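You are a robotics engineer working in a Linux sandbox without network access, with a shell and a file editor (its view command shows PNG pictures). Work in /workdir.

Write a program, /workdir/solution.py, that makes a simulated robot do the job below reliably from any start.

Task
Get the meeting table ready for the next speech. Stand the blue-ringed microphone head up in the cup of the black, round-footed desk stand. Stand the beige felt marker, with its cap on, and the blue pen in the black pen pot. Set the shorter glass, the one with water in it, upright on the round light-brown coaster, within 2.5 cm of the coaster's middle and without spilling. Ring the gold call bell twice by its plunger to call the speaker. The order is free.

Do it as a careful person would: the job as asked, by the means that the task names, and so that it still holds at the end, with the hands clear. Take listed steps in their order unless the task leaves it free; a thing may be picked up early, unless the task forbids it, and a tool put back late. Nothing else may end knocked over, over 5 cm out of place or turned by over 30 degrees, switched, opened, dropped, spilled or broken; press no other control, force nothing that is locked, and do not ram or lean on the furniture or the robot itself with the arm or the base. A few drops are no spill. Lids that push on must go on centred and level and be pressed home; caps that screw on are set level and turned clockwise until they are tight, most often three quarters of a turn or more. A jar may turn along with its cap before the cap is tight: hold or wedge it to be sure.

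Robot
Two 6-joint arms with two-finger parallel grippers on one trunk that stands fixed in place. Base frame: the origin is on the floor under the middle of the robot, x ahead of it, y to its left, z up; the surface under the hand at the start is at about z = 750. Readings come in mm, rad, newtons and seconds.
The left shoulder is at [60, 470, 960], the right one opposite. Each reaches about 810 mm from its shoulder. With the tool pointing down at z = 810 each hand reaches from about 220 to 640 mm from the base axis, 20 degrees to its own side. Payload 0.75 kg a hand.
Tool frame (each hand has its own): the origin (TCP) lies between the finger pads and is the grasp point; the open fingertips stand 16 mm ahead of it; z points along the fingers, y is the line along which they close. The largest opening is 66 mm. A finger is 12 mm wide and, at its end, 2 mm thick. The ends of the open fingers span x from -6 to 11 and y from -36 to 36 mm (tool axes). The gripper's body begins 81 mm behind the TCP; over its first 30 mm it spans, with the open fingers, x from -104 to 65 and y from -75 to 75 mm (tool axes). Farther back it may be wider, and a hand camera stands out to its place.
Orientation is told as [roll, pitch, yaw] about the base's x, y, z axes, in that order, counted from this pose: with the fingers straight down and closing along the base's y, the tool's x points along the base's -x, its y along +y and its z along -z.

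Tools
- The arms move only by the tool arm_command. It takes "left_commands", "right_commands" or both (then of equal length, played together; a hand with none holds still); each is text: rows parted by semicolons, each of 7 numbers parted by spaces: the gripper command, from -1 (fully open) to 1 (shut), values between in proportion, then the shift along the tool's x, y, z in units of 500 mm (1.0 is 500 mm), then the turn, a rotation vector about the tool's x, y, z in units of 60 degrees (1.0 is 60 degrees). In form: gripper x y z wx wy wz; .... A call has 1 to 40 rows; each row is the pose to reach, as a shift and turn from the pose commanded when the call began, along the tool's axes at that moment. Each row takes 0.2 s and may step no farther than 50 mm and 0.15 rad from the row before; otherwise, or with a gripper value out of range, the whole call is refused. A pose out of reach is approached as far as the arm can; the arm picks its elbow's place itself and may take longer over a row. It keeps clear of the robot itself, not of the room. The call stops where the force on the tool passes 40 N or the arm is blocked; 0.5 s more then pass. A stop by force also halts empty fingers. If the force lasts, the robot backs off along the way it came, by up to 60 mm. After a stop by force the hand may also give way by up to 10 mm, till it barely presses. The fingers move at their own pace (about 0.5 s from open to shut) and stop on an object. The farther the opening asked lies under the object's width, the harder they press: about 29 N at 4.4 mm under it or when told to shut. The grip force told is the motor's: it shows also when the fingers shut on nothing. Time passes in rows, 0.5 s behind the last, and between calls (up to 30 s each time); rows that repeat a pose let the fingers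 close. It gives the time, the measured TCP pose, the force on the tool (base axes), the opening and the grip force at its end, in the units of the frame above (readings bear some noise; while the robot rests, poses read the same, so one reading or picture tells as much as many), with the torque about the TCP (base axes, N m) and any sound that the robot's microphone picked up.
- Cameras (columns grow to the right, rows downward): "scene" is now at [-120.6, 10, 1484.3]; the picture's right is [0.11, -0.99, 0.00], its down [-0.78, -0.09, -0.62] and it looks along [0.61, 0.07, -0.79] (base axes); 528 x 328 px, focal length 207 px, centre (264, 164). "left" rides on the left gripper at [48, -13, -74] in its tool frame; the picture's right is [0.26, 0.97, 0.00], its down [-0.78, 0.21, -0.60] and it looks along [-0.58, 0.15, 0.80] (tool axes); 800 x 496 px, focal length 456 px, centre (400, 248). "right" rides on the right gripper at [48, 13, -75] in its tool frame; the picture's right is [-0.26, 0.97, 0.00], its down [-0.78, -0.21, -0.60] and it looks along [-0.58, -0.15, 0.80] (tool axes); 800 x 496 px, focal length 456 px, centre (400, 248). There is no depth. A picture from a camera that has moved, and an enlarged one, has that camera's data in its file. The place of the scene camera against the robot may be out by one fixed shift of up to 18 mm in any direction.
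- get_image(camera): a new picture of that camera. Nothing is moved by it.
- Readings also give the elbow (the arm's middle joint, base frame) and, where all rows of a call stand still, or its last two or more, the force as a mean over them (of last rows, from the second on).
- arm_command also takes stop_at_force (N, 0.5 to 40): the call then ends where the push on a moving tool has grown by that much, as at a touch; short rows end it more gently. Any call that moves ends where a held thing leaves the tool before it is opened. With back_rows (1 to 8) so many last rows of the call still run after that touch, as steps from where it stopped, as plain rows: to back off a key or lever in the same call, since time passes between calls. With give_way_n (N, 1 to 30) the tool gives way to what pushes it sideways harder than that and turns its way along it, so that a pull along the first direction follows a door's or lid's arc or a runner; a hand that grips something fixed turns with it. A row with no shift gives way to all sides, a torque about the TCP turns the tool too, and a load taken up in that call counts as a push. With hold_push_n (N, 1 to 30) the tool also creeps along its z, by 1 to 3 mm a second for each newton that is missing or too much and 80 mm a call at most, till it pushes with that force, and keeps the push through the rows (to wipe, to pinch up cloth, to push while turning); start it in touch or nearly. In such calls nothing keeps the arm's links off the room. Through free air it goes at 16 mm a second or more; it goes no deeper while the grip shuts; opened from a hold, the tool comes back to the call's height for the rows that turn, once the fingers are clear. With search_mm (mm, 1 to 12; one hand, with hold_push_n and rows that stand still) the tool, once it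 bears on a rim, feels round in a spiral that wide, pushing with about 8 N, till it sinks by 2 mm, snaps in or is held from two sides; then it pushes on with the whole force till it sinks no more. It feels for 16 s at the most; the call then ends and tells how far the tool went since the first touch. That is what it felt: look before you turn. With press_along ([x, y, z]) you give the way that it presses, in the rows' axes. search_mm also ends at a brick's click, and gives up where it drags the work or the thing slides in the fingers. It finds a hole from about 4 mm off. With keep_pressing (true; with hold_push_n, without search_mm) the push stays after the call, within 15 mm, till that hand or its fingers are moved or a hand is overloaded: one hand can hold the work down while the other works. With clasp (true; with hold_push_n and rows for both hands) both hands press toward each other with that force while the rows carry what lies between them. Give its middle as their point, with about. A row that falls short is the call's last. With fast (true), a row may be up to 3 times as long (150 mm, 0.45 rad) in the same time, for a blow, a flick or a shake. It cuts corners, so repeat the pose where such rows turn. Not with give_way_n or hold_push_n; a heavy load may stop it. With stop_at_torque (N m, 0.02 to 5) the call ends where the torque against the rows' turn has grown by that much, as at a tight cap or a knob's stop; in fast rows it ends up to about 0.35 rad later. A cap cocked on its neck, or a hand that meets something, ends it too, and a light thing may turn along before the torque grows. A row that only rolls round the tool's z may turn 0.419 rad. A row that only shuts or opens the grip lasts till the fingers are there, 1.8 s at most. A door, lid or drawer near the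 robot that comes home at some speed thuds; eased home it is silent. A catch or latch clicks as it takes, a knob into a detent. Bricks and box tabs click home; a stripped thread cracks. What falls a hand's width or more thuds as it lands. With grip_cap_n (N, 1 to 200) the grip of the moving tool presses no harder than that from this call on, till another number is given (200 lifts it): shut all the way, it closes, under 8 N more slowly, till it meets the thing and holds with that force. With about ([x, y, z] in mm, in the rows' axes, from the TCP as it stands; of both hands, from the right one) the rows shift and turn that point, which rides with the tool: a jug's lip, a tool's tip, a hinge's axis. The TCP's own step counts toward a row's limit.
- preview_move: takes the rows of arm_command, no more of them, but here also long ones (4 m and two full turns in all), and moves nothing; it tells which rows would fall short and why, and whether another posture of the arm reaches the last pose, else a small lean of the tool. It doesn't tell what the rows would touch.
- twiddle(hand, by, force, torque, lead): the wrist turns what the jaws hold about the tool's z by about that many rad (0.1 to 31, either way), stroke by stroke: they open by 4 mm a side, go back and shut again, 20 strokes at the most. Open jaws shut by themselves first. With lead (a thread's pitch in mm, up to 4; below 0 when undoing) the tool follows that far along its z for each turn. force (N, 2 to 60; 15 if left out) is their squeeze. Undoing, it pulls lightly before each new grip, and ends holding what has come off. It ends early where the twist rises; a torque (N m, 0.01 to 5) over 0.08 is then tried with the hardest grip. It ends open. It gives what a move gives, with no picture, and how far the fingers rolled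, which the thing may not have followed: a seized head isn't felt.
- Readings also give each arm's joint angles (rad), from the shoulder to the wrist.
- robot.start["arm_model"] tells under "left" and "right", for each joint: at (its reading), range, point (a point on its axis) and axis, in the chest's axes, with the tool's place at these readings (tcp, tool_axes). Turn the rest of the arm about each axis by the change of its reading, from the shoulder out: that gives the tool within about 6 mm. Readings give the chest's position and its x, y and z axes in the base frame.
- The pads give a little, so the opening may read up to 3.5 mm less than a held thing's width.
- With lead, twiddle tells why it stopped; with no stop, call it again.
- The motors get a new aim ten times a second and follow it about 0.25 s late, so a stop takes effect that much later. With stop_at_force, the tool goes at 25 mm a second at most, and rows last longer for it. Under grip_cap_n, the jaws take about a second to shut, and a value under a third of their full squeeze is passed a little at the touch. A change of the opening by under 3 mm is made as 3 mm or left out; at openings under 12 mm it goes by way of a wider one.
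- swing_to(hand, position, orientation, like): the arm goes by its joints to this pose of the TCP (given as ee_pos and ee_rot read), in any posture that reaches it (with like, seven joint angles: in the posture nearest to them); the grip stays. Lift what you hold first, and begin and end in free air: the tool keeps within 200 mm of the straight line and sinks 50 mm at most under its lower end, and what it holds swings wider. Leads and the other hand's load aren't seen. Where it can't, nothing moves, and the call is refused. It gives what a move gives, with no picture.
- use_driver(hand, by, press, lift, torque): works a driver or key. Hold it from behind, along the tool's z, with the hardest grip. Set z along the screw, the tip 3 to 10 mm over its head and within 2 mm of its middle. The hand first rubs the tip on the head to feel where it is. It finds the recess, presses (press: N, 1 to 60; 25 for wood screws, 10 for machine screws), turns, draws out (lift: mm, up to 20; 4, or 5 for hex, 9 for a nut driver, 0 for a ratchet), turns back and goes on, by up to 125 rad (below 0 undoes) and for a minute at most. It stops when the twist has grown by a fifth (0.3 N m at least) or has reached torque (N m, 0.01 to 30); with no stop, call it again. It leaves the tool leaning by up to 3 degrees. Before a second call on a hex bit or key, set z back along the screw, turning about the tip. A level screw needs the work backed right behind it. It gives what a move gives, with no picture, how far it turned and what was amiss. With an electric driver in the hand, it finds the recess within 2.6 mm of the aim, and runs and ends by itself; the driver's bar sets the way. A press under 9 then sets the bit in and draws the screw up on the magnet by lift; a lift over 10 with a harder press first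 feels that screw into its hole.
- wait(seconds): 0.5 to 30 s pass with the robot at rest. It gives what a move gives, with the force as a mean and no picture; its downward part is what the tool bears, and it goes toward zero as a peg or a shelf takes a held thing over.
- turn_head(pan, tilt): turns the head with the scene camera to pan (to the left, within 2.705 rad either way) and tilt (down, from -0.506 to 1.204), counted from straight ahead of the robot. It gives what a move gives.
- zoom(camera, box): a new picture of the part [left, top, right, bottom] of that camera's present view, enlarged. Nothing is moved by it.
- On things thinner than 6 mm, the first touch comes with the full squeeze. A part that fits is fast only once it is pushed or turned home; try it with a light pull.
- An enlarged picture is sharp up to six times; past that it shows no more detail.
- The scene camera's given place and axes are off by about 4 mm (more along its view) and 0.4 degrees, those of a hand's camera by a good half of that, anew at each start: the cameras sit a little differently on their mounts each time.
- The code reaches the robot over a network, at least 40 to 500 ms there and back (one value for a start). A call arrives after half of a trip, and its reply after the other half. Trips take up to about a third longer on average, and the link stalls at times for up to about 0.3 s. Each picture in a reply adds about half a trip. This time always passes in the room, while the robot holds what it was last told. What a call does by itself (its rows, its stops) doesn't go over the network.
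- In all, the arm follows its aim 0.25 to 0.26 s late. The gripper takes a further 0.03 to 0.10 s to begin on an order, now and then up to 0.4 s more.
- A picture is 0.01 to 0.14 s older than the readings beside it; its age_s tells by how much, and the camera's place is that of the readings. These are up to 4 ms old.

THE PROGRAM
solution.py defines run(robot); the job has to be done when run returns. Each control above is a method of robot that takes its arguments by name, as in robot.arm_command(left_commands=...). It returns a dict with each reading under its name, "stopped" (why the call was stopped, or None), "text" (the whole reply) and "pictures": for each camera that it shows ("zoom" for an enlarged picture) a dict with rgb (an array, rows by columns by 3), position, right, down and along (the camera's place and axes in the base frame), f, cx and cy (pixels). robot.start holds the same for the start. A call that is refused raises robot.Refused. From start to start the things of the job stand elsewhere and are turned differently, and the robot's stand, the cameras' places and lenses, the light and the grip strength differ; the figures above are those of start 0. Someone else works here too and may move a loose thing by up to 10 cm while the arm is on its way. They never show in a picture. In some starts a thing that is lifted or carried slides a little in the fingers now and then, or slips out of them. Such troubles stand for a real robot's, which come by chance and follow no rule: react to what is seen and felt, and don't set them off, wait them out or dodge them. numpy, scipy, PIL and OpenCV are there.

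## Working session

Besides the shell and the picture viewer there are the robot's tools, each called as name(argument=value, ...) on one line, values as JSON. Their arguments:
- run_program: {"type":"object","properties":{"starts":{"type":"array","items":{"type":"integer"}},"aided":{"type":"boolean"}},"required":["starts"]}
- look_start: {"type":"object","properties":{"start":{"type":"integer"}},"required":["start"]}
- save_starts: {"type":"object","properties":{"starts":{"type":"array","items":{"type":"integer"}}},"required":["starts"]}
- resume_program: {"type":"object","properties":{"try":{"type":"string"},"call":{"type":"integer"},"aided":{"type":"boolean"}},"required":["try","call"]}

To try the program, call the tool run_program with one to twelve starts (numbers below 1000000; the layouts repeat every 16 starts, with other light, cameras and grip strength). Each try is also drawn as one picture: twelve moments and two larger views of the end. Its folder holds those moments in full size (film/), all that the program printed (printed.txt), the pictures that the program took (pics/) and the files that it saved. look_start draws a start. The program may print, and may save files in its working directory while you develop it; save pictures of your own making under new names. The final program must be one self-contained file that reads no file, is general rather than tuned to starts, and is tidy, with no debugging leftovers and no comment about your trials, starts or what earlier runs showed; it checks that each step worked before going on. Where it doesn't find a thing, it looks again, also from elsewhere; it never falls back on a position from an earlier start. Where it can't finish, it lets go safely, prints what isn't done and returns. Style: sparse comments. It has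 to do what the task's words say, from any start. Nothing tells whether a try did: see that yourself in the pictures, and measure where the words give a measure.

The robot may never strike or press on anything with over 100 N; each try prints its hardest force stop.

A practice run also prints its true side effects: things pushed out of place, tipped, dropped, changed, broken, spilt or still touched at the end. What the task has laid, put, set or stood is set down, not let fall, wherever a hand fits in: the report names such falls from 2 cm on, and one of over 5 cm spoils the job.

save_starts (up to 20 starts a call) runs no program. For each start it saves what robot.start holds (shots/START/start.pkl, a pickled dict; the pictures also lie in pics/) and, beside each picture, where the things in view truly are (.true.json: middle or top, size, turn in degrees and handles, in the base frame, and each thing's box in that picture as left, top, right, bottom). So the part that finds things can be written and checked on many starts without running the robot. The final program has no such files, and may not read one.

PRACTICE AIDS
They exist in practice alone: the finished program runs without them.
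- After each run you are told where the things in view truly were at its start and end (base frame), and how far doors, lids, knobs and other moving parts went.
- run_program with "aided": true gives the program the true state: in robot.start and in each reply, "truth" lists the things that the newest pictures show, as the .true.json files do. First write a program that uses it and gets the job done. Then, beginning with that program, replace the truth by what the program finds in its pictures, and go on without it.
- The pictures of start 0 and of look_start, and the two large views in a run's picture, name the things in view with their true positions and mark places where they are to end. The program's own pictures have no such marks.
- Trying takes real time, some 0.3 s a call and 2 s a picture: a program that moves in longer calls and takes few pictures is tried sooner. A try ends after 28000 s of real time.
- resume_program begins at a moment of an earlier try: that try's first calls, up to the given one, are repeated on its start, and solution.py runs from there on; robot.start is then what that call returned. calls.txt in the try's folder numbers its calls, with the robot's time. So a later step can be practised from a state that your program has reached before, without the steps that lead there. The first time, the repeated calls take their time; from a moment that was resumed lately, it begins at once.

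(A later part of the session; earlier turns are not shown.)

run_program(starts=[26,28,29,30,31,32,34,35,37,39,50,66])

```text
start 26: the program ran to its end; ended at 593 s after 359 calls; force stops 0; side effects: none; picture: runs/022_start26/film.png
truly, at the start (base frame, mm): blue-ringed microphone middle [349.0, -246.0, 770.0], turned 91.0 degrees; cup of the desk stand top [550.0, -230.0, 770.0], turned 0.0 degrees; felt marker middle [511.0, 193.0, 758.0], turned -79.0 degrees; pen pot top [530.0, 70.0, 754.0], turned 0.0 degrees; pen middle [501.0, -66.0, 755.0], turned -116.0 degrees; water glass middle [342.0, -108.0, 810.0], turned 125.0 degrees; coaster middle [329.0, 50.0, 753.0], turned -144.0 degrees; bell plunger middle [650.0, -100.0, 809.0], slid to -0.0 (shut 0.0, open 6.0); blue microphone switch middle [347.0, -257.0, 789.0], slid to -0.0 (shut 0.0, open 10.0); blue microphone's battery cap middle [240.0, -260.0, 764.0], turned 91.0 degrees; microphone desk stand middle [550.0, -230.0, 797.0], turned 0.0 degrees; mobile phone middle [355.0, 208.0, 755.0], turned 3.0 degrees; phone stopwatch key middle [416.0, 211.0, 761.0], slid to -0.0 (shut 0.0, open 1.0); marker cap middle [454.0, 183.0, 760.0], turned -79.0 degrees; pen pot middle [530.0, 70.0, 799.0], turned 0.0 degrees; call bell middle [650.0, -100.0, 773.0], turned 0.0 degrees
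truly, at the end (base frame, mm): blue-ringed microphone middle [552.0, -229.0, 898.0], turned 116.0 degrees; cup of the desk stand top [550.0, -230.0, 770.0], turned 0.0 degrees; felt marker middle [519.0, 88.0, 816.0], turned -13.0 degrees; pen pot top [530.0, 70.0, 754.0], turned 0.0 degrees; pen middle [531.0, 44.0, 823.0], turned -91.0 degrees; water glass middle [330.0, 50.0, 816.0], turned 124.0 degrees; coaster middle [329.0, 50.0, 753.0], turned -144.0 degrees; mobile phone middle [355.0, 208.0, 755.0], turned 3.0 degrees; marker cap middle [513.0, 98.0, 873.0], turned -13.0 degrees; agenda middle [420.0, -750.0, 750.0], its own corners [[322.0, -833.0, 751.0], [531.0, -815.0, 750.0], [518.0, -667.0, 750.0], [309.0, -685.0, 750.0]], 100% lying open
truly, parts that move: bell plunger slides from 0 (shut) to 6 (open) mm: -0 at the start, -0 to 6 on the way, -0 at the end; blue microphone switch slides from 0 (shut) to 10 (open) mm: -0 at the start, -0 to -0 on the way, -0 at the end; phone stopwatch key slides from 0 (shut) to 1 (open) mm: -0 at the start, -0 to -0 on the way, -0 at the end; speech length dial turns from 0 (shut) to 180 (open) degrees: 0 at the start, 0 to 0 on the way, 0 at the end
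marker: the marker is not in the left hand
The table is ready.

start 28: the program ran to its end; ended at 627 s after 332 calls; force stops 0; side effects: none; picture: runs/022_start28/film.png
truly, at the start (base frame, mm): blue-ringed microphone middle [349.0, -246.0, 770.0], turned 91.0 degrees; cup of the desk stand top [550.0, -230.0, 770.0], turned 0.0 degrees; felt marker middle [511.0, 193.0, 758.0], turned -79.0 degrees; pen middle [531.0, -98.0, 755.0], turned -138.0 degrees; water glass middle [340.0, -66.0, 810.0], turned 162.0 degrees; coaster middle [415.0, 61.0, 753.0], turned 92.0 degrees; mobile phone middle [355.0, 208.0, 755.0], turned 3.0 degrees; microphone desk stand middle [550.0, -230.0, 797.0], turned 0.0 degrees; phone stopwatch key middle [416.0, 211.0, 761.0], slid to -0.0 (shut 0.0, open 1.0); pen pot middle [530.0, 70.0, 799.0], turned 0.0 degrees; marker cap middle [454.0, 183.0, 760.0], turned -79.0 degrees; blue microphone's battery cap middle [240.0, -260.0, 764.0], turned 91.0 degrees; call bell middle [650.0, -100.0, 773.0], turned 0.0 degrees; wooden gavel middle [646.0, 130.0, 786.0], turned 0.0 degrees
truly, at the end (base frame, mm): blue-ringed microphone middle [550.0, -230.0, 898.0], turned 113.0 degrees; cup of the desk stand top [550.0, -230.0, 770.0], turned 0.0 degrees; pen middle [553.0, 55.0, 824.0], turned -47.0 degrees; water glass middle [417.0, 63.0, 816.0], turned 150.0 degrees; coaster middle [415.0, 61.0, 753.0], turned 92.0 degrees; blue microphone switch middle [559.0, -249.0, 896.0], slid to -0.0 (shut 0.0, open 10.0); mobile phone middle [355.0, 208.0, 755.0], turned 3.0 degrees; marker cap middle [512.0, 100.0, 873.0], turned 105.0 degrees; agenda middle [420.0, -750.0, 750.0], its own corners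 [[322.0, -833.0, 751.0], [531.0, -815.0, 750.0], [518.0, -667.0, 750.0], [309.0, -685.0, 750.0]], 100% lying open
truly, parts that move: phone stopwatch key slides from 0 (shut) to 1 (open) mm: -0 at the start, -0 to -0 on the way, -0 at the end; bell plunger slides from 0 (shut) to 6 (open) mm: -0 at the start, -0 to 6 on the way, -0 at the end; blue microphone switch slides from 0 (shut) to 10 (open) mm: -0 at the start, -0 to -0 on the way, -0 at the end
The table is ready.

start 29: the program ran to its end; ended at 527 s after 331 calls; force stops 0; side effects: none; picture: runs/022_start29/film.png
truly, at the start (base frame, mm): blue-ringed microphone middle [349.0, -246.0, 770.0], turned 91.0 degrees; cup of the desk stand top [550.0, -230.0, 770.0], turned 0.0 degrees; felt marker middle [511.0, 193.0, 758.0], turned -79.0 degrees; pen pot top [530.0, 70.0, 754.0], turned 0.0 degrees; pen middle [508.0, -10.0, 755.0], turned -3.0 degrees; water glass middle [422.0, -150.0, 810.0], turned -1.0 degrees; coaster middle [361.0, 16.0, 753.0], turned -172.0 degrees; bell plunger middle [650.0, -100.0, 809.0], slid to -0.0 (shut 0.0, open 6.0); mobile phone middle [355.0, 208.0, 755.0], turned 3.0 degrees; phone stopwatch key middle [416.0, 211.0, 761.0], slid to -0.0 (shut 0.0, open 1.0); marker cap middle [454.0, 183.0, 760.0], turned -79.0 degrees; pen pot middle [530.0, 70.0, 799.0], turned 0.0 degrees; blue microphone switch middle [347.0, -257.0, 789.0], slid to -0.0 (shut 0.0, open 10.0); blue microphone's battery cap middle [240.0, -260.0, 764.0], turned 91.0 degrees; microphone desk stand middle [550.0, -230.0, 797.0], turned 0.0 degrees; wooden gavel middle [646.0, 130.0, 786.0], turned 0.0 degrees
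truly, at the end (base frame, mm): blue-ringed microphone middle [551.0, -229.0, 898.0], turned 77.0 degrees; cup of the desk stand top [550.0, -230.0, 770.0], turned 0.0 degrees; felt marker middle [521.0, 89.0, 816.0], turned 106.0 degrees; pen pot top [530.0, 70.0, 754.0], turned 0.0 degrees; pen middle [545.0, 48.0, 824.0], turned 125.0 degrees; water glass middle [364.0, 17.0, 816.0], turned 0.0 degrees; coaster middle [361.0, 17.0, 753.0], turned -172.0 degrees; mobile phone middle [355.0, 208.0, 755.0], turned 3.0 degrees; marker cap middle [517.0, 101.0, 873.0], turned 106.0 degrees; agenda middle [420.0, -750.0, 750.0], its own corners [[322.0, -833.0, 751.0], [531.0, -815.0, 750.0], [518.0, -667.0, 750.0], [309.0, -685.0, 750.0]], 100% lying open
truly, parts that move: bell plunger slides from 0 (shut) to 6 (open) mm: -0 at the start, -0 to 6 on the way, -0 at the end; phone stopwatch key slides from 0 (shut) to 1 (open) mm: -0 at the start, -0 to -0 on the way, -0 at the end; blue microphone switch slides from 0 (shut) to 10 (open) mm: -0 at the start, -0 to -0 on the way, -0 at the end; speech length dial turns from 0 (shut) to 180 (open) degrees: 0 at the start, 0 to 0 on the way, 0 at the end
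The table is ready.

start 30: the program ran to its end; ended at 519 s after 345 calls; force stops 0; side effects: none; picture: runs/022_start30/film.png
truly, at the start (base frame, mm): blue-ringed microphone middle [349.0, -296.0, 770.0], turned 91.0 degrees; cup of the desk stand top [550.0, -280.0, 770.0], turned 0.0 degrees; felt marker middle [511.0, 143.0, 758.0], turned -79.0 degrees; pen pot top [530.0, 20.0, 754.0], turned 0.0 degrees; pen middle [463.0, -176.0, 755.0], turned 5.0 degrees; water glass middle [485.0, -85.0, 810.0], turned -92.0 degrees; coaster middle [361.0, 24.0, 753.0], turned 132.0 degrees; mobile phone middle [355.0, 158.0, 755.0], turned 3.0 degrees; blue microphone's battery cap middle [240.0, -310.0, 764.0], turned 91.0 degrees; phone stopwatch key middle [416.0, 161.0, 761.0], slid to -0.0 (shut 0.0, open 1.0); marker cap middle [454.0, 133.0, 760.0], turned -79.0 degrees; pen pot middle [530.0, 20.0, 799.0], turned 0.0 degrees; microphone desk stand middle [550.0, -280.0, 797.0], turned 0.0 degrees; call bell middle [650.0, -150.0, 773.0], turned 0.0 degrees; wooden gavel middle [646.0, 80.0, 786.0], turned 0.0 degrees; sound block middle [720.0, 78.0, 764.0], turned 0.0 degrees
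truly, at the end (base frame, mm): blue-ringed microphone middle [552.0, -279.0, 898.0], turned 117.0 degrees; cup of the desk stand top [550.0, -280.0, 770.0], turned 0.0 degrees; felt marker middle [519.0, 39.0, 816.0], turned 105.0 degrees; pen middle [553.0, 35.0, 824.0], turned -158.0 degrees; water glass middle [356.0, 21.0, 816.0], turned -101.0 degrees; coaster middle [361.0, 24.0, 753.0], turned 132.0 degrees; bell plunger middle [650.0, -150.0, 809.0], slid to -0.0 (shut 0.0, open 6.0); mobile phone middle [355.0, 158.0, 755.0], turned 3.0 degrees; microphone desk stand middle [550.0, -280.0, 797.0], turned 0.0 degrees
truly, parts that move: phone stopwatch key slides from 0 (shut) to 1 (open) mm: -0 at the start, -0 to -0 on the way, -0 at the end; bell plunger slides from 0 (shut) to 6 (open) mm: -0 at the start, -0 to 5.9 on the way, -0 at the end; blue microphone switch slides from 0 (shut) to 10 (open) mm: -0 at the start, -0 to -0 on the way, -0 at the end; speech length dial turns from 0 (shut) to 180 (open) degrees: 0 at the start, 0 to 0 on the way, 0 at the end
The table is ready.

start 31: the program ran to its end; ended at 663 s after 427 calls; force stops 0; side effects: none; picture: runs/022_start31/film.png
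truly, at the start (base frame, mm): blue-ringed microphone middle [349.0, -246.0, 770.0], turned 91.0 degrees; cup of the desk stand top [550.0, -230.0, 770.0], turned 0.0 degrees; felt marker middle [511.0, 193.0, 758.0], turned -79.0 degrees; pen pot top [530.0, 70.0, 754.0], turned 0.0 degrees; pen middle [487.0, -87.0, 755.0], turned 114.0 degrees; water glass middle [369.0, -72.0, 810.0], turned 42.0 degrees; coaster middle [375.0, 90.0, 753.0], turned 90.0 degrees; mobile phone middle [355.0, 208.0, 755.0], turned 3.0 degrees; phone stopwatch key middle [416.0, 211.0, 761.0], slid to -0.0 (shut 0.0, open 1.0); marker cap middle [454.0, 183.0, 760.0], turned -79.0 degrees; microphone desk stand middle [550.0, -230.0, 797.0], turned 0.0 degrees; pen pot middle [530.0, 70.0, 799.0], turned 0.0 degrees; blue microphone's battery cap middle [240.0, -260.0, 764.0], turned 91.0 degrees; call bell middle [650.0, -100.0, 773.0], turned 0.0 degrees
truly, at the end (base frame, mm): blue-ringed microphone middle [552.0, -229.0, 898.0], turned 120.0 degrees; cup of the desk stand top [550.0, -230.0, 770.0], turned 0.0 degrees; felt marker middle [520.0, 89.0, 816.0], turned 109.0 degrees; pen pot top [530.0, 71.0, 754.0], turned 0.0 degrees; pen middle [543.0, 48.0, 823.0], turned -61.0 degrees; water glass middle [378.0, 88.0, 816.0], turned 43.0 degrees; coaster middle [375.0, 89.0, 753.0], turned 90.0 degrees; bell plunger middle [650.0, -100.0, 809.0], slid to -0.0 (shut 0.0, open 6.0); mobile phone middle [355.0, 208.0, 755.0], turned 3.0 degrees; marker cap middle [512.0, 101.0, 872.0], turned 109.0 degrees; agenda middle [420.0, -750.0, 750.0], its own corners [[322.0, -833.0, 751.0], [531.0, -815.0, 750.0], [518.0, -667.0, 750.0], [309.0, -685.0, 750.0]], 100% lying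 open
truly, parts that move: phone stopwatch key slides from 0 (shut) to 1 (open) mm: -0 at the start, -0 to -0 on the way, -0 at the end; bell plunger slides from 0 (shut) to 6 (open) mm: -0 at the start, -0 to -0 on the way, -0 at the end; blue microphone switch slides from 0 (shut) to 10 (open) mm: -0 at the start, -0 to -0 on the way, -0 at the end; speech length dial turns from 0 (shut) to 180 (open) degrees: 0 at the start, 0 to 0 on the way, 0 at the end; start and stop key slides from 0 (shut) to 2 (open) mm: -0 at the start, -0 to -0 on the way, -0 at the end
pen: the right arm was stopped in row 14 (right hand): the held thing left the tool; the commanded pose is now the measured one
pen: the pen was not found
The table is ready.

start 32: the program ran to its end; ended at 539 s after 339 calls; force stops 0; side effects: none; picture: runs/022_start32/film.png
truly, at the start (base frame, mm): blue-ringed microphone middle [349.0, -246.0, 770.0], turned 91.0 degrees; cup of the desk stand top [550.0, -230.0, 770.0], turned 0.0 degrees; felt marker middle [511.0, 193.0, 758.0], turned -79.0 degrees; pen pot top [530.0, 70.0, 754.0], turned 0.0 degrees; pen middle [490.0, -121.0, 755.0], turned 177.0 degrees; water glass middle [348.0, -73.0, 810.0], turned 121.0 degrees; coaster middle [392.0, 102.0, 753.0], turned 3.0 degrees; bell plunger middle [650.0, -100.0, 809.0], slid to -0.0 (shut 0.0, open 6.0); blue microphone switch middle [347.0, -257.0, 789.0], slid to -0.0 (shut 0.0, open 10.0); mobile phone middle [355.0, 208.0, 755.0], turned 3.0 degrees; blue microphone's battery cap middle [240.0, -260.0, 764.0], turned 91.0 degrees; phone stopwatch key middle [416.0, 211.0, 761.0], slid to -0.0 (shut 0.0, open 1.0); marker cap middle [454.0, 183.0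, 760.0], turned -79.0 degrees; microphone desk stand middle [550.0, -230.0, 797.0], turned 0.0 degrees; pen pot middle [530.0, 70.0, 799.0], turned 0.0 degrees
truly, at the end (base frame, mm): blue-ringed microphone middle [551.0, -229.0, 898.0], turned 127.0 degrees; cup of the desk stand top [550.0, -230.0, 770.0], turned 0.0 degrees; felt marker middle [520.0, 90.0, 816.0], turned 105.0 degrees; pen pot top [530.0, 70.0, 754.0], turned 0.0 degrees; pen middle [531.0, 45.0, 823.0], turned -99.0 degrees; water glass middle [394.0, 101.0, 816.0], turned 121.0 degrees; coaster middle [392.0, 102.0, 753.0], turned 3.0 degrees; mobile phone middle [355.0, 208.0, 755.0], turned 3.0 degrees; marker cap middle [512.0, 100.0, 873.0], turned 105.0 degrees; agenda middle [420.0, -750.0, 750.0], its own corners [[322.0, -833.0, 751.0], [531.0, -815.0, 750.0], [518.0, -667.0, 750.0], [309.0, -685.0, 750.0]], 100% lying open
truly, parts that move: bell plunger slides from 0 (shut) to 6 (open) mm: -0 at the start, -0 to 6 on the way, -0 at the end; blue microphone switch slides from 0 (shut) to 10 (open) mm: -0 at the start, -0 to -0 on the way, -0 at the end; phone stopwatch key slides from 0 (shut) to 1 (open) mm: -0 at the start, -0 to -0 on the way, -0 at the end
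The table is ready.

start 34: the program ran to its end; ended at 543 s after 347 calls; force stops 0; side effects: none; picture: runs/022_start34/film.png
truly, at the start (base frame, mm): blue-ringed microphone middle [349.0, -246.0, 770.0], turned 91.0 degrees; cup of the desk stand top [550.0, -230.0, 770.0], turned 0.0 degrees; felt marker middle [511.0, 193.0, 758.0], turned -79.0 degrees; pen pot top [440.0, 78.0, 754.0], turned -97.0 degrees; pen middle [555.0, -66.0, 755.0], turned -89.0 degrees; water glass middle [351.0, -24.0, 810.0], turned 23.0 degrees; coaster middle [321.0, 105.0, 753.0], turned -178.0 degrees; bell plunger middle [650.0, -100.0, 809.0], slid to -0.0 (shut 0.0, open 6.0); pen pot middle [440.0, 78.0, 799.0], turned -97.0 degrees; blue microphone switch middle [347.0, -257.0, 789.0], slid to -0.0 (shut 0.0, open 10.0); mobile phone middle [355.0, 208.0, 755.0], turned 3.0 degrees; phone stopwatch key middle [416.0, 211.0, 761.0], slid to -0.0 (shut 0.0, open 1.0); marker cap middle [454.0, 183.0, 760.0], turned -79.0 degrees; blue microphone's battery cap middle [240.0, -260.0, 764.0], turned 91.0 degrees; microphone desk stand middle [550.0, -230.0, 797.0], turned 0.0 degrees; call bell middle [650.0, -100.0, 773.0], turned 0.0 degrees
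truly, at the end (base frame, mm): blue-ringed microphone middle [550.0, -230.0, 898.0], turned 127.0 degrees; cup of the desk stand top [550.0, -230.0, 770.0], turned 0.0 degrees; felt marker middle [511.0, 193.0, 758.0], turned -79.0 degrees; pen middle [431.0, 103.0, 824.0], turned 99.0 degrees; water glass middle [322.0, 104.0, 816.0], turned 23.0 degrees; coaster middle [321.0, 105.0, 753.0], turned -178.0 degrees; mobile phone middle [355.0, 208.0, 755.0], turned 3.0 degrees; marker cap middle [454.0, 183.0, 760.0], turned -79.0 degrees; agenda middle [420.0, -750.0, 750.0], its own corners [[322.0, -833.0, 751.0], [531.0, -815.0, 750.0], [518.0, -667.0, 750.0], [309.0, -685.0, 750.0]], 100% lying open
truly, parts that move: bell plunger slides from 0 (shut) to 6 (open) mm: -0 at the start, -0 to 5.3 on the way, -0 at the end; blue microphone switch slides from 0 (shut) to 10 (open) mm: -0 at the start, -0 to -0 on the way, -0 at the end; phone stopwatch key slides from 0 (shut) to 1 (open) mm: -0 at the start, -0 to -0 on the way, -0 at the end; speech length dial turns from 0 (shut) to 180 (open) degrees: 0 at the start, 0 to 0 on the way, 0 at the end
marker: the marker cannot be reached
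marker: the marker cannot be reached
marker: the marker cannot be reached
marker: the marker cannot be reached
marker: the marker cannot be reached
marker: the marker cannot be reached
marker: the marker cannot be reached
marker: the marker cannot be reached
Not done: marker

start 35: the program ran to its end; ended at 573 s after 337 calls; force stops 0; side effects: none; picture: runs/022_start35/film.png
truly, at the start (base frame, mm): blue-ringed microphone middle [349.0, -296.0, 770.0], turned 91.0 degrees; cup of the desk stand top [550.0, -280.0, 770.0], turned 0.0 degrees; felt marker middle [511.0, 143.0, 758.0], turned -79.0 degrees; pen pot top [530.0, 20.0, 754.0], turned 0.0 degrees; pen middle [546.0, -143.0, 755.0], turned 128.0 degrees; water glass middle [332.0, -81.0, 810.0], turned 88.0 degrees; coaster middle [391.0, 33.0, 753.0], turned -113.0 degrees; microphone desk stand middle [550.0, -280.0, 797.0], turned 0.0 degrees; mobile phone middle [355.0, 158.0, 755.0], turned 3.0 degrees; phone stopwatch key middle [416.0, 161.0, 761.0], slid to -0.0 (shut 0.0, open 1.0); marker cap middle [454.0, 133.0, 760.0], turned -79.0 degrees; blue microphone's battery cap middle [240.0, -310.0, 764.0], turned 91.0 degrees; pen pot middle [530.0, 20.0, 799.0], turned 0.0 degrees; call bell middle [650.0, -150.0, 773.0], turned 0.0 degrees; wooden gavel middle [646.0, 80.0, 786.0], turned 0.0 degrees
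truly, at the end (base frame, mm): blue-ringed microphone middle [552.0, -279.0, 898.0], turned 117.0 degrees; cup of the desk stand top [550.0, -280.0, 770.0], turned 0.0 degrees; felt marker middle [520.0, 39.0, 816.0], turned 96.0 degrees; pen middle [554.0, 33.0, 824.0], turned 26.0 degrees; water glass middle [391.0, 32.0, 816.0], turned 88.0 degrees; coaster middle [391.0, 33.0, 753.0], turned -113.0 degrees; bell plunger middle [650.0, -150.0, 809.0], slid to -0.0 (shut 0.0, open 6.0); mobile phone middle [355.0, 158.0, 755.0], turned 3.0 degrees; microphone desk stand middle [550.0, -280.0, 798.0], turned 0.0 degrees
truly, parts that move: phone stopwatch key slides from 0 (shut) to 1 (open) mm: -0 at the start, -0 to -0 on the way, -0 at the end; bell plunger slides from 0 (shut) to 6 (open) mm: -0 at the start, -0 to 5.5 on the way, -0 at the end; blue microphone switch slides from 0 (shut) to 10 (open) mm: -0 at the start, -0 to -0 on the way, -0 at the end; speech length dial turns from 0 (shut) to 180 (open) degrees: 0 at the start, 0 to 0 on the way, 0 at the end
The table is ready.

start 37: the program ran to its end; ended at 515 s after 340 calls; force stops 0; side effects: none; picture: runs/022_start37/film.png
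truly, at the start (base frame, mm): blue-ringed microphone middle [349.0, -246.0, 770.0], turned 91.0 degrees; cup of the desk stand top [550.0, -230.0, 770.0], turned 0.0 degrees; felt marker middle [511.0, 193.0, 758.0], turned -79.0 degrees; pen pot top [530.0, 70.0, 754.0], turned 0.0 degrees; pen middle [555.0, -65.0, 755.0], turned 82.0 degrees; water glass middle [343.0, -127.0, 810.0], turned 104.0 degrees; coaster middle [419.0, 34.0, 753.0], turned 90.0 degrees; bell plunger middle [650.0, -100.0, 809.0], slid to -0.0 (shut 0.0, open 6.0); mobile phone middle [355.0, 208.0, 755.0], turned 3.0 degrees; phone stopwatch key middle [416.0, 211.0, 761.0], slid to -0.0 (shut 0.0, open 1.0); marker cap middle [454.0, 183.0, 760.0], turned -79.0 degrees; pen pot middle [530.0, 70.0, 799.0], turned 0.0 degrees; blue microphone switch middle [347.0, -257.0, 789.0], slid to -0.0 (shut 0.0, open 10.0); blue microphone's battery cap middle [240.0, -260.0, 764.0], turned 91.0 degrees; wooden gavel middle [646.0, 130.0, 786.0], turned 0.0 degrees; microphone desk stand middle [550.0, -230.0, 797.0], turned 0.0 degrees
truly, at the end (base frame, mm): blue-ringed microphone middle [552.0, -229.0, 898.0], turned 127.0 degrees; cup of the desk stand top [550.0, -230.0, 770.0], turned 0.0 degrees; felt marker middle [550.0, 58.0, 817.0], turned 86.0 degrees; pen middle [543.0, 94.0, 824.0], turned -129.0 degrees; water glass middle [420.0, 36.0, 816.0], turned 104.0 degrees; coaster middle [419.0, 34.0, 753.0], turned 90.0 degrees; mobile phone middle [355.0, 208.0, 755.0], turned 3.0 degrees; agenda middle [420.0, -750.0, 750.0], its own corners [[322.0, -833.0, 751.0], [531.0, -815.0, 750.0], [518.0, -667.0, 750.0], [309.0, -685.0, 750.0]], 100% lying open
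truly, parts that move: bell plunger slides from 0 (shut) to 6 (open) mm: -0 at the start, -0 to 6 on the way, -0 at the end; phone stopwatch key slides from 0 (shut) to 1 (open) mm: -0 at the start, -0 to -0 on the way, -0 at the end; blue microphone switch slides from 0 (shut) to 10 (open) mm: -0 at the start, -0 to -0 on the way, -0 at the end
The table is ready.

start 39: the program ran to its end; ended at 517 s after 334 calls; force stops 0; side effects: none; picture: runs/022_start39/film.png
truly, at the start (base frame, mm): blue-ringed microphone middle [349.0, -296.0, 770.0], turned 91.0 degrees; cup of the desk stand top [550.0, -280.0, 770.0], turned 0.0 degrees; felt marker middle [511.0, 143.0, 758.0], turned -79.0 degrees; pen pot top [530.0, 20.0, 754.0], turned 0.0 degrees; pen middle [501.0, -143.0, 755.0], turned -10.0 degrees; water glass middle [340.0, -173.0, 810.0], turned 51.0 degrees; coaster middle [386.0, -18.0, 753.0], turned 170.0 degrees; bell plunger middle [650.0, -150.0, 809.0], slid to -0.0 (shut 0.0, open 6.0); mobile phone middle [355.0, 158.0, 755.0], turned 3.0 degrees; phone stopwatch key middle [416.0, 161.0, 761.0], slid to -0.0 (shut 0.0, open 1.0); marker cap middle [454.0, 133.0, 760.0], turned -79.0 degrees; pen pot middle [530.0, 20.0, 799.0], turned 0.0 degrees; microphone desk stand middle [550.0, -280.0, 797.0], turned 0.0 degrees; blue microphone's battery cap middle [240.0, -310.0, 764.0], turned 91.0 degrees; call bell middle [650.0, -150.0, 773.0], turned 0.0 degrees; wooden gavel middle [646.0, 80.0, 786.0], turned 0.0 degrees
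truly, at the end (base frame, mm): blue-ringed microphone middle [549.0, -280.0, 898.0], turned 127.0 degrees; cup of the desk stand top [550.0, -280.0, 770.0], turned 0.0 degrees; felt marker middle [523.0, 38.0, 816.0], turned 95.0 degrees; pen pot top [531.0, 20.0, 754.0], turned 0.0 degrees; pen middle [553.0, 34.0, 824.0], turned -151.0 degrees; water glass middle [385.0, -17.0, 816.0], turned 51.0 degrees; coaster middle [386.0, -18.0, 753.0], turned 170.0 degrees; bell plunger middle [650.0, -150.0, 809.0], slid to -0.0 (shut 0.0, open 6.0); mobile phone middle [355.0, 158.0, 755.0], turned 3.0 degrees; microphone desk stand middle [550.0, -280.0, 798.0], turned 0.0 degrees
truly, parts that move: bell plunger slides from 0 (shut) to 6 (open) mm: -0 at the start, -0 to 5.6 on the way, -0 at the end; phone stopwatch key slides from 0 (shut) to 1 (open) mm: -0 at the start, -0 to -0 on the way, -0 at the end; blue microphone switch slides from 0 (shut) to 10 (open) mm: -0 at the start, -0 to -0 on the way, -0 at the end; speech length dial turns from 0 (shut) to 180 (open) degrees: 0 at the start, 0 to 0 on the way, 0 at the end
The table is ready.

start 50: the program ran to its end; ended at 688 s after 367 calls; force stops 0; side effects: none; picture: runs/022_start50/film.png
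truly, at the start (base frame, mm): blue-ringed microphone middle [349.0, -246.0, 770.0], turned 91.0 degrees; cup of the desk stand top [550.0, -230.0, 770.0], turned 0.0 degrees; felt marker middle [511.0, 193.0, 758.0], turned -79.0 degrees; pen pot top [440.0, 78.0, 754.0], turned -97.0 degrees; pen middle [555.0, -66.0, 755.0], turned -89.0 degrees; water glass middle [351.0, -24.0, 810.0], turned 23.0 degrees; coaster middle [321.0, 105.0, 753.0], turned -178.0 degrees; bell plunger middle [650.0, -100.0, 809.0], slid to -0.0 (shut 0.0, open 6.0); pen pot middle [440.0, 78.0, 799.0], turned -97.0 degrees; mobile phone middle [355.0, 208.0, 755.0], turned 3.0 degrees; phone stopwatch key middle [416.0, 211.0, 761.0], slid to -0.0 (shut 0.0, open 1.0); marker cap middle [454.0, 183.0, 760.0], turned -79.0 degrees; blue microphone switch middle [347.0, -257.0, 789.0], slid to -0.0 (shut 0.0, open 10.0); blue microphone's battery cap middle [240.0, -260.0, 764.0], turned 91.0 degrees; microphone desk stand middle [550.0, -230.0, 797.0], turned 0.0 degrees; wooden gavel middle [646.0, 130.0, 786.0], turned 0.0 degrees
truly, at the end (base frame, mm): blue-ringed microphone middle [551.0, -230.0, 898.0], turned 124.0 degrees; cup of the desk stand top [550.0, -230.0, 770.0], turned 0.0 degrees; felt marker middle [442.0, 103.0, 832.0], turned 126.0 degrees; pen pot top [440.0, 78.0, 754.0], turned -97.0 degrees; pen middle [467.0, 75.0, 824.0], turned -16.0 degrees; water glass middle [321.0, 104.0, 816.0], turned 74.0 degrees; coaster middle [321.0, 105.0, 753.0], turned -178.0 degrees; mobile phone middle [355.0, 208.0, 755.0], turned 3.0 degrees; agenda middle [420.0, -750.0, 750.0], its own corners [[322.0, -833.0, 751.0], [531.0, -815.0, 750.0], [518.0, -667.0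, 750.0], [309.0, -685.0, 750.0]], 100% lying open
truly, parts that move: bell plunger slides from 0 (shut) to 6 (open) mm: -0 at the start, -0 to 5.8 on the way, -0 at the end; phone stopwatch key slides from 0 (shut) to 1 (open) mm: -0 at the start, -0 to -0 on the way, -0 at the end; blue microphone switch slides from 0 (shut) to 10 (open) mm: -0 at the start, -0 to -0 on the way, -0 at the end; speech length dial turns from 0 (shut) to 180 (open) degrees: 0 at the start, 0 to 0 on the way, 0 at the end
pen: the right arm was stopped in row 8 (right hand): the held thing left the tool; the commanded pose is now the measured one
The table is ready.

start 66: the program ran to its end; ended at 598 s after 414 calls; force stops 0; side effects: none; picture: runs/022_start66/film.png
truly, at the start (base frame, mm): blue-ringed microphone middle [349.0, -246.0, 770.0], turned 91.0 degrees; cup of the desk stand top [550.0, -230.0, 770.0], turned 0.0 degrees; felt marker middle [511.0, 193.0, 758.0], turned -79.0 degrees; pen middle [555.0, -66.0, 755.0], turned -89.0 degrees; water glass middle [351.0, -24.0, 810.0], turned 23.0 degrees; coaster middle [321.0, 105.0, 753.0], turned -178.0 degrees; bell plunger middle [650.0, -100.0, 809.0], slid to -0.0 (shut 0.0, open 6.0); pen pot middle [440.0, 78.0, 799.0], turned -97.0 degrees; blue microphone switch middle [347.0, -257.0, 789.0], slid to -0.0 (shut 0.0, open 10.0); mobile phone middle [355.0, 208.0, 755.0], turned 3.0 degrees; phone stopwatch key middle [416.0, 211.0, 761.0], slid to -0.0 (shut 0.0, open 1.0); marker cap middle [454.0, 183.0, 760.0], turned -79.0 degrees; blue microphone's battery cap middle [240.0, -260.0, 764.0], turned 91.0 degrees; microphone desk stand middle [550.0, -230.0, 797.0],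 turned 0.0 degrees; call bell middle [650.0, -100.0, 773.0], turned 0.0 degrees; wooden gavel middle [646.0, 130.0, 786.0], turned 0.0 degrees
truly, at the end (base frame, mm): blue-ringed microphone middle [552.0, -229.0, 898.0], turned 130.0 degrees; cup of the desk stand top [550.0, -230.0, 770.0], turned 0.0 degrees; felt marker middle [463.0, 90.0, 832.0], turned 111.0 degrees; pen pot top [440.0, 78.0, 754.0], turned -97.0 degrees; pen middle [426.0, 99.0, 824.0], turned 123.0 degrees; water glass middle [320.0, 104.0, 816.0], turned 63.0 degrees; coaster middle [321.0, 105.0, 753.0], turned -178.0 degrees; mobile phone middle [355.0, 208.0, 755.0], turned 3.0 degrees; agenda middle [420.0, -750.0, 750.0], its own corners [[322.0, -833.0, 751.0], [531.0, -815.0, 750.0], [518.0, -667.0, 750.0], [309.0, -685.0, 750.0]], 100% lying open
truly, parts that move: bell plunger slides from 0 (shut) to 6 (open) mm: -0 at the start, -0 to 6 on the way, -0 at the end; blue microphone switch slides from 0 (shut) to 10 (open) mm: -0 at the start, -0 to -0 on the way, -0 at the end; phone stopwatch key slides from 0 (shut) to 1 (open) mm: -0 at the start, -0 to -0 on the way, -0 at the end; speech length dial turns from 0 (shut) to 180 (open) degrees: 0 at the start, 0 to 0 on the way, 0 at the end
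pen: the pen is not where it was
pen: the pen cannot be reached
pen: the pen cannot be reached
pen: the pen cannot be reached
pen: the pen cannot be reached
pen: the pen cannot be reached
pen: the pen cannot be reached
Not done: pen
```

```bash
cd /workdir && grep -v -E 'kept' runs/022_start31/out.txt | grep -v -E 'locate (bell|marker|desk|micro|pen pot|coaster|water)' | cut -c1-190 | sed -n 1,60p; sed -n '55,85p' runs/022_start31/calls.txt | tr '\n' ';'
```

```text
 122 c54    61s calibrated [6, 6] [ 0.6 -0.8  0.4  0.4  0.4  0.3  0.5  0.4 -0.  -0.9  0.5 -0.9  0.3 -0.2  0.2  0.1 -0.7 -1.2  0.1  1.  -0.7 -0.9  0.1  0.1  0.3  0.6 -0.6 -0.  -0.6 -0.5  0.2 
 138 c63    61s locate pen 0.38 [(array([456.1, -19.5, 755.2]), 0.38)]
 138 c63    61s plan bell right 1.34 [  34.   55.   59.  -24.   26. -146.] [ 0.7  0.2 -0.7]
 162 c69    76s confirm bell [ 0.3 -0.   0. ] 0.49 0.99 (array([ 0.3, -0.1,  0. ]), 0.49)
 179 c73    82s confirm bell [-0.4  0.3  0. ] 0.57 0.54 (array([-0.4,  0.3,  0. ]), 0.57)
 200 c79    95s     heard: click
 200 c79    95s press 10 [ 1.2  0.2 -6.5] ['click']
 212 c83   103s     heard: click
 212 c83   103s press 10 [ 2.4 -1.3 -6.6] ['click']
 248 c97   113s locate pen 0.38 [(array([456. , -19.3, 755.2]), 0.38), (array([456. , -19.3, 755.2]), 0.38)]
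 258 c97   113s urgency pen 4.6 3.8
 263 c97   113s plan pen right 4.59 [ 37.  52.  65.  -0.  59. 105.] [ 0.1  0.  -1. ]
 306 c102  138s confirm pen [-0.3 -0.   0. ] 0.4 1.27 (array([-0.3, -0.1,  0. ]), 0.4)
 326 c106  146s confirm pen [-0.2  0.1  0. ] 0.36 1.34 (array([-0.3,  0.1,  0. ]), 0.36)
 347 c112  160s at grip [0.3 1.4 3. ]
 350 c113  161s gripped 11.0 [-0.   0.5 -0.4]
 363 c115  167s     STOPPED arm_command stopped in row 14 (right hand): the held thing left the tool; the commanded pose is now the measured one
 364 c116  168s SETBACK the right arm was stopped in row 14 (right hand): the held thing left the tool; the commanded pose is now the measured one
 399 c129  175s locate pen 0.43 [(array([499.3,  31.6, 871.2]), 0.07)]
 410 c129  175s urgency marker 2.0 2.8
 415 c129  175s plan marker left 2.01 [ 43.  36. 101. -35.  32. -93.] [ 0.4  0.1 -0.9]
 463 c134  205s confirm marker [-0.5  0.1  0. ] 0.51 1.39 (array([-0.5,  0.1,  0. ]), 0.51)
 475 c137  211s confirm marker [-0.2  0.3  0. ] 0.38 0.56 (array([-1.2,  0.8,  0. ]), 0.33)
 491 c141  221s at grip [0.6 0.3 0.2]
 495 c142  222s gripped 15.9 [-0.6 -0.  -0.2]
 513 c144  229s route 174 1.96 [ 24.  28. 119. -45. -49.  28.] [510.1 102.6 870. ] [ 0.5 -0.8 -0.3]
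 559 c156  243s held marker moved [-0.3 -0.6 -2.5] 0.18251439301077585 scores 0.41 0.3 1.24
 560 c156  243s confirm pen pot [ 0.  -0.4  0. ] 0.44 1.62 (array([ 0.1, -0.5,  0. ]), 0.44)
 581 c159  252s lower 90 [-1.   0.2 -0.1] 15.9
 586 c160  254s lower 83 [-1.7 -0.3 -0.6] 15.9
 592 c161  256s lower 69 [-0.8 -0.1 -0.9] 15.9
 600 c162  258s lower 30 [-1.   1.1 -1.1] 15.9
 606 c163  261s lower 8 [-0.  -0.6  1. ] 15.9
 612 c164  263s lower 2 [-0.1 -0.4  0.9] 15.9
 617 c165  264s lower -2 [-0.5 -0.4 -0.1] 15.9
 622 c166  266s lower -6 [-0.1 -0.9  2.9] 15.9
 627 c167  268s lower -10 [ 2.4 -0.6  6.9] 15.9
 637 c170  268s confirm pen pot [ 0.1 -0.2  0. ] 0.44 1.34 (array([ 0.1, -0.3,  0. ]), 0.44)
 709 c192  293s locate pen 0.44 [(array([499.3,  31.7, 871.8]), 0.07)]
 711 c192  293s plan water glass left 0.85 [49. 49. 76. 70. 39. 84.] [-0.1 -0.8 -0.6]
 741 c199  310s confirm water glass [-0.2  0.3  0. ] 0.41 1.94 (array([-0.3,  0.4,  0. ]), 0.41)
 754 c203  315s confirm water glass [-0.6  0.   0. ] 0.4 1.67 (array([-0.8,  0. ,  0. ]), 0.4)
 776 c208  328s at grip [-0.6 -0.1  0.2]
 779 c209  329s gripped 59.4 [ 0.3 -0.  -0. ]
 789 c210  332s route 45 0.8 [ 27.  26. 111.  72.  50.  60.] [372.8  92.3 819.6] [-0.1 -0.8 -0.6]
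 845 c221  349s confirm coaster [0.  0.1 0. ] 0.52 1.59 (array([0. , 0.1, 0. ]), 0.52)
 858 c223  355s lower 7 [-0.3  0.1 -0.9] 59.4
 863 c224  357s lower 4 [-1.3  1.2 -1.2] 59.4
 867 c225  358s lower 1 [-0.3  0.5 -0.6] 59.4
 872 c226  360s lower -2 [ 0.3 -0.3  1.6] 59.4
 877 c227  362s lower -5 [ 2.4 -1.8  5. ] 59.4
 932 c247  379s locate pen 0.49 [(array([565.3,  83.6, 755.7]), 0.07)]
 951 c250  392s locate pen 0.44 [(array([524.4, 103.6, 755.7]), 0.06)]
 962 c254  398s locate pen None [(array([548.4, 102.8, 755.7]), 0.07)]
 974 c258  404s locate pen 0.22 [(array([498.4,  60.6, 755.7]), 0.01)]
 989 c263  412s locate pen None [(array([498.4,  60.6, 755.7]), 0.01)]
1004 c268  419s locate pen 0.34 [(array([516.3,  55.4, 755.7]), 0.07)]
1024 c274  429s locate pen None [(array([506.1,  44.6, 755.7]), 0.09)]
1043 c280  438s locate pen 0.44 [(array([518.6, 102.2, 755.7]), 0.07)]
1060 c284  445s locate pen None [(array([498.4,  60.6, 755.7]), 0.01)]
55 60.8 s zoom;56 61.0 s zoom;57 61.2 s zoom;58 61.5 s zoom;59 61.7 s zoom;60 62.0 s zoom;61 62.2 s zoom;62 62.5 s zoom;63 62.7 s zoom;64 71.0 s arm_command;65 72.8 s swing_to;66 74.6 s swing_to;67 75.5 s arm_command;68 75.6 s get_image;69 76.4 s zoom;70 80.3 s arm_command;71 82.1 s arm_command;72 82.3 s get_image;73 83.1 s zoom;74 85.8 s arm_command;75 87.7 s arm_command;76 89.5 s arm_command;77 91.3 s arm_command;78 93.2 s arm_command;79 95.3 s arm_command;80 97.4 s arm_command;81 99.2 s arm_command;82 101.0 s arm_command;83 103.1 s arm_command;84 105.3 s arm_command;85 107.1 s arm_command;
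```

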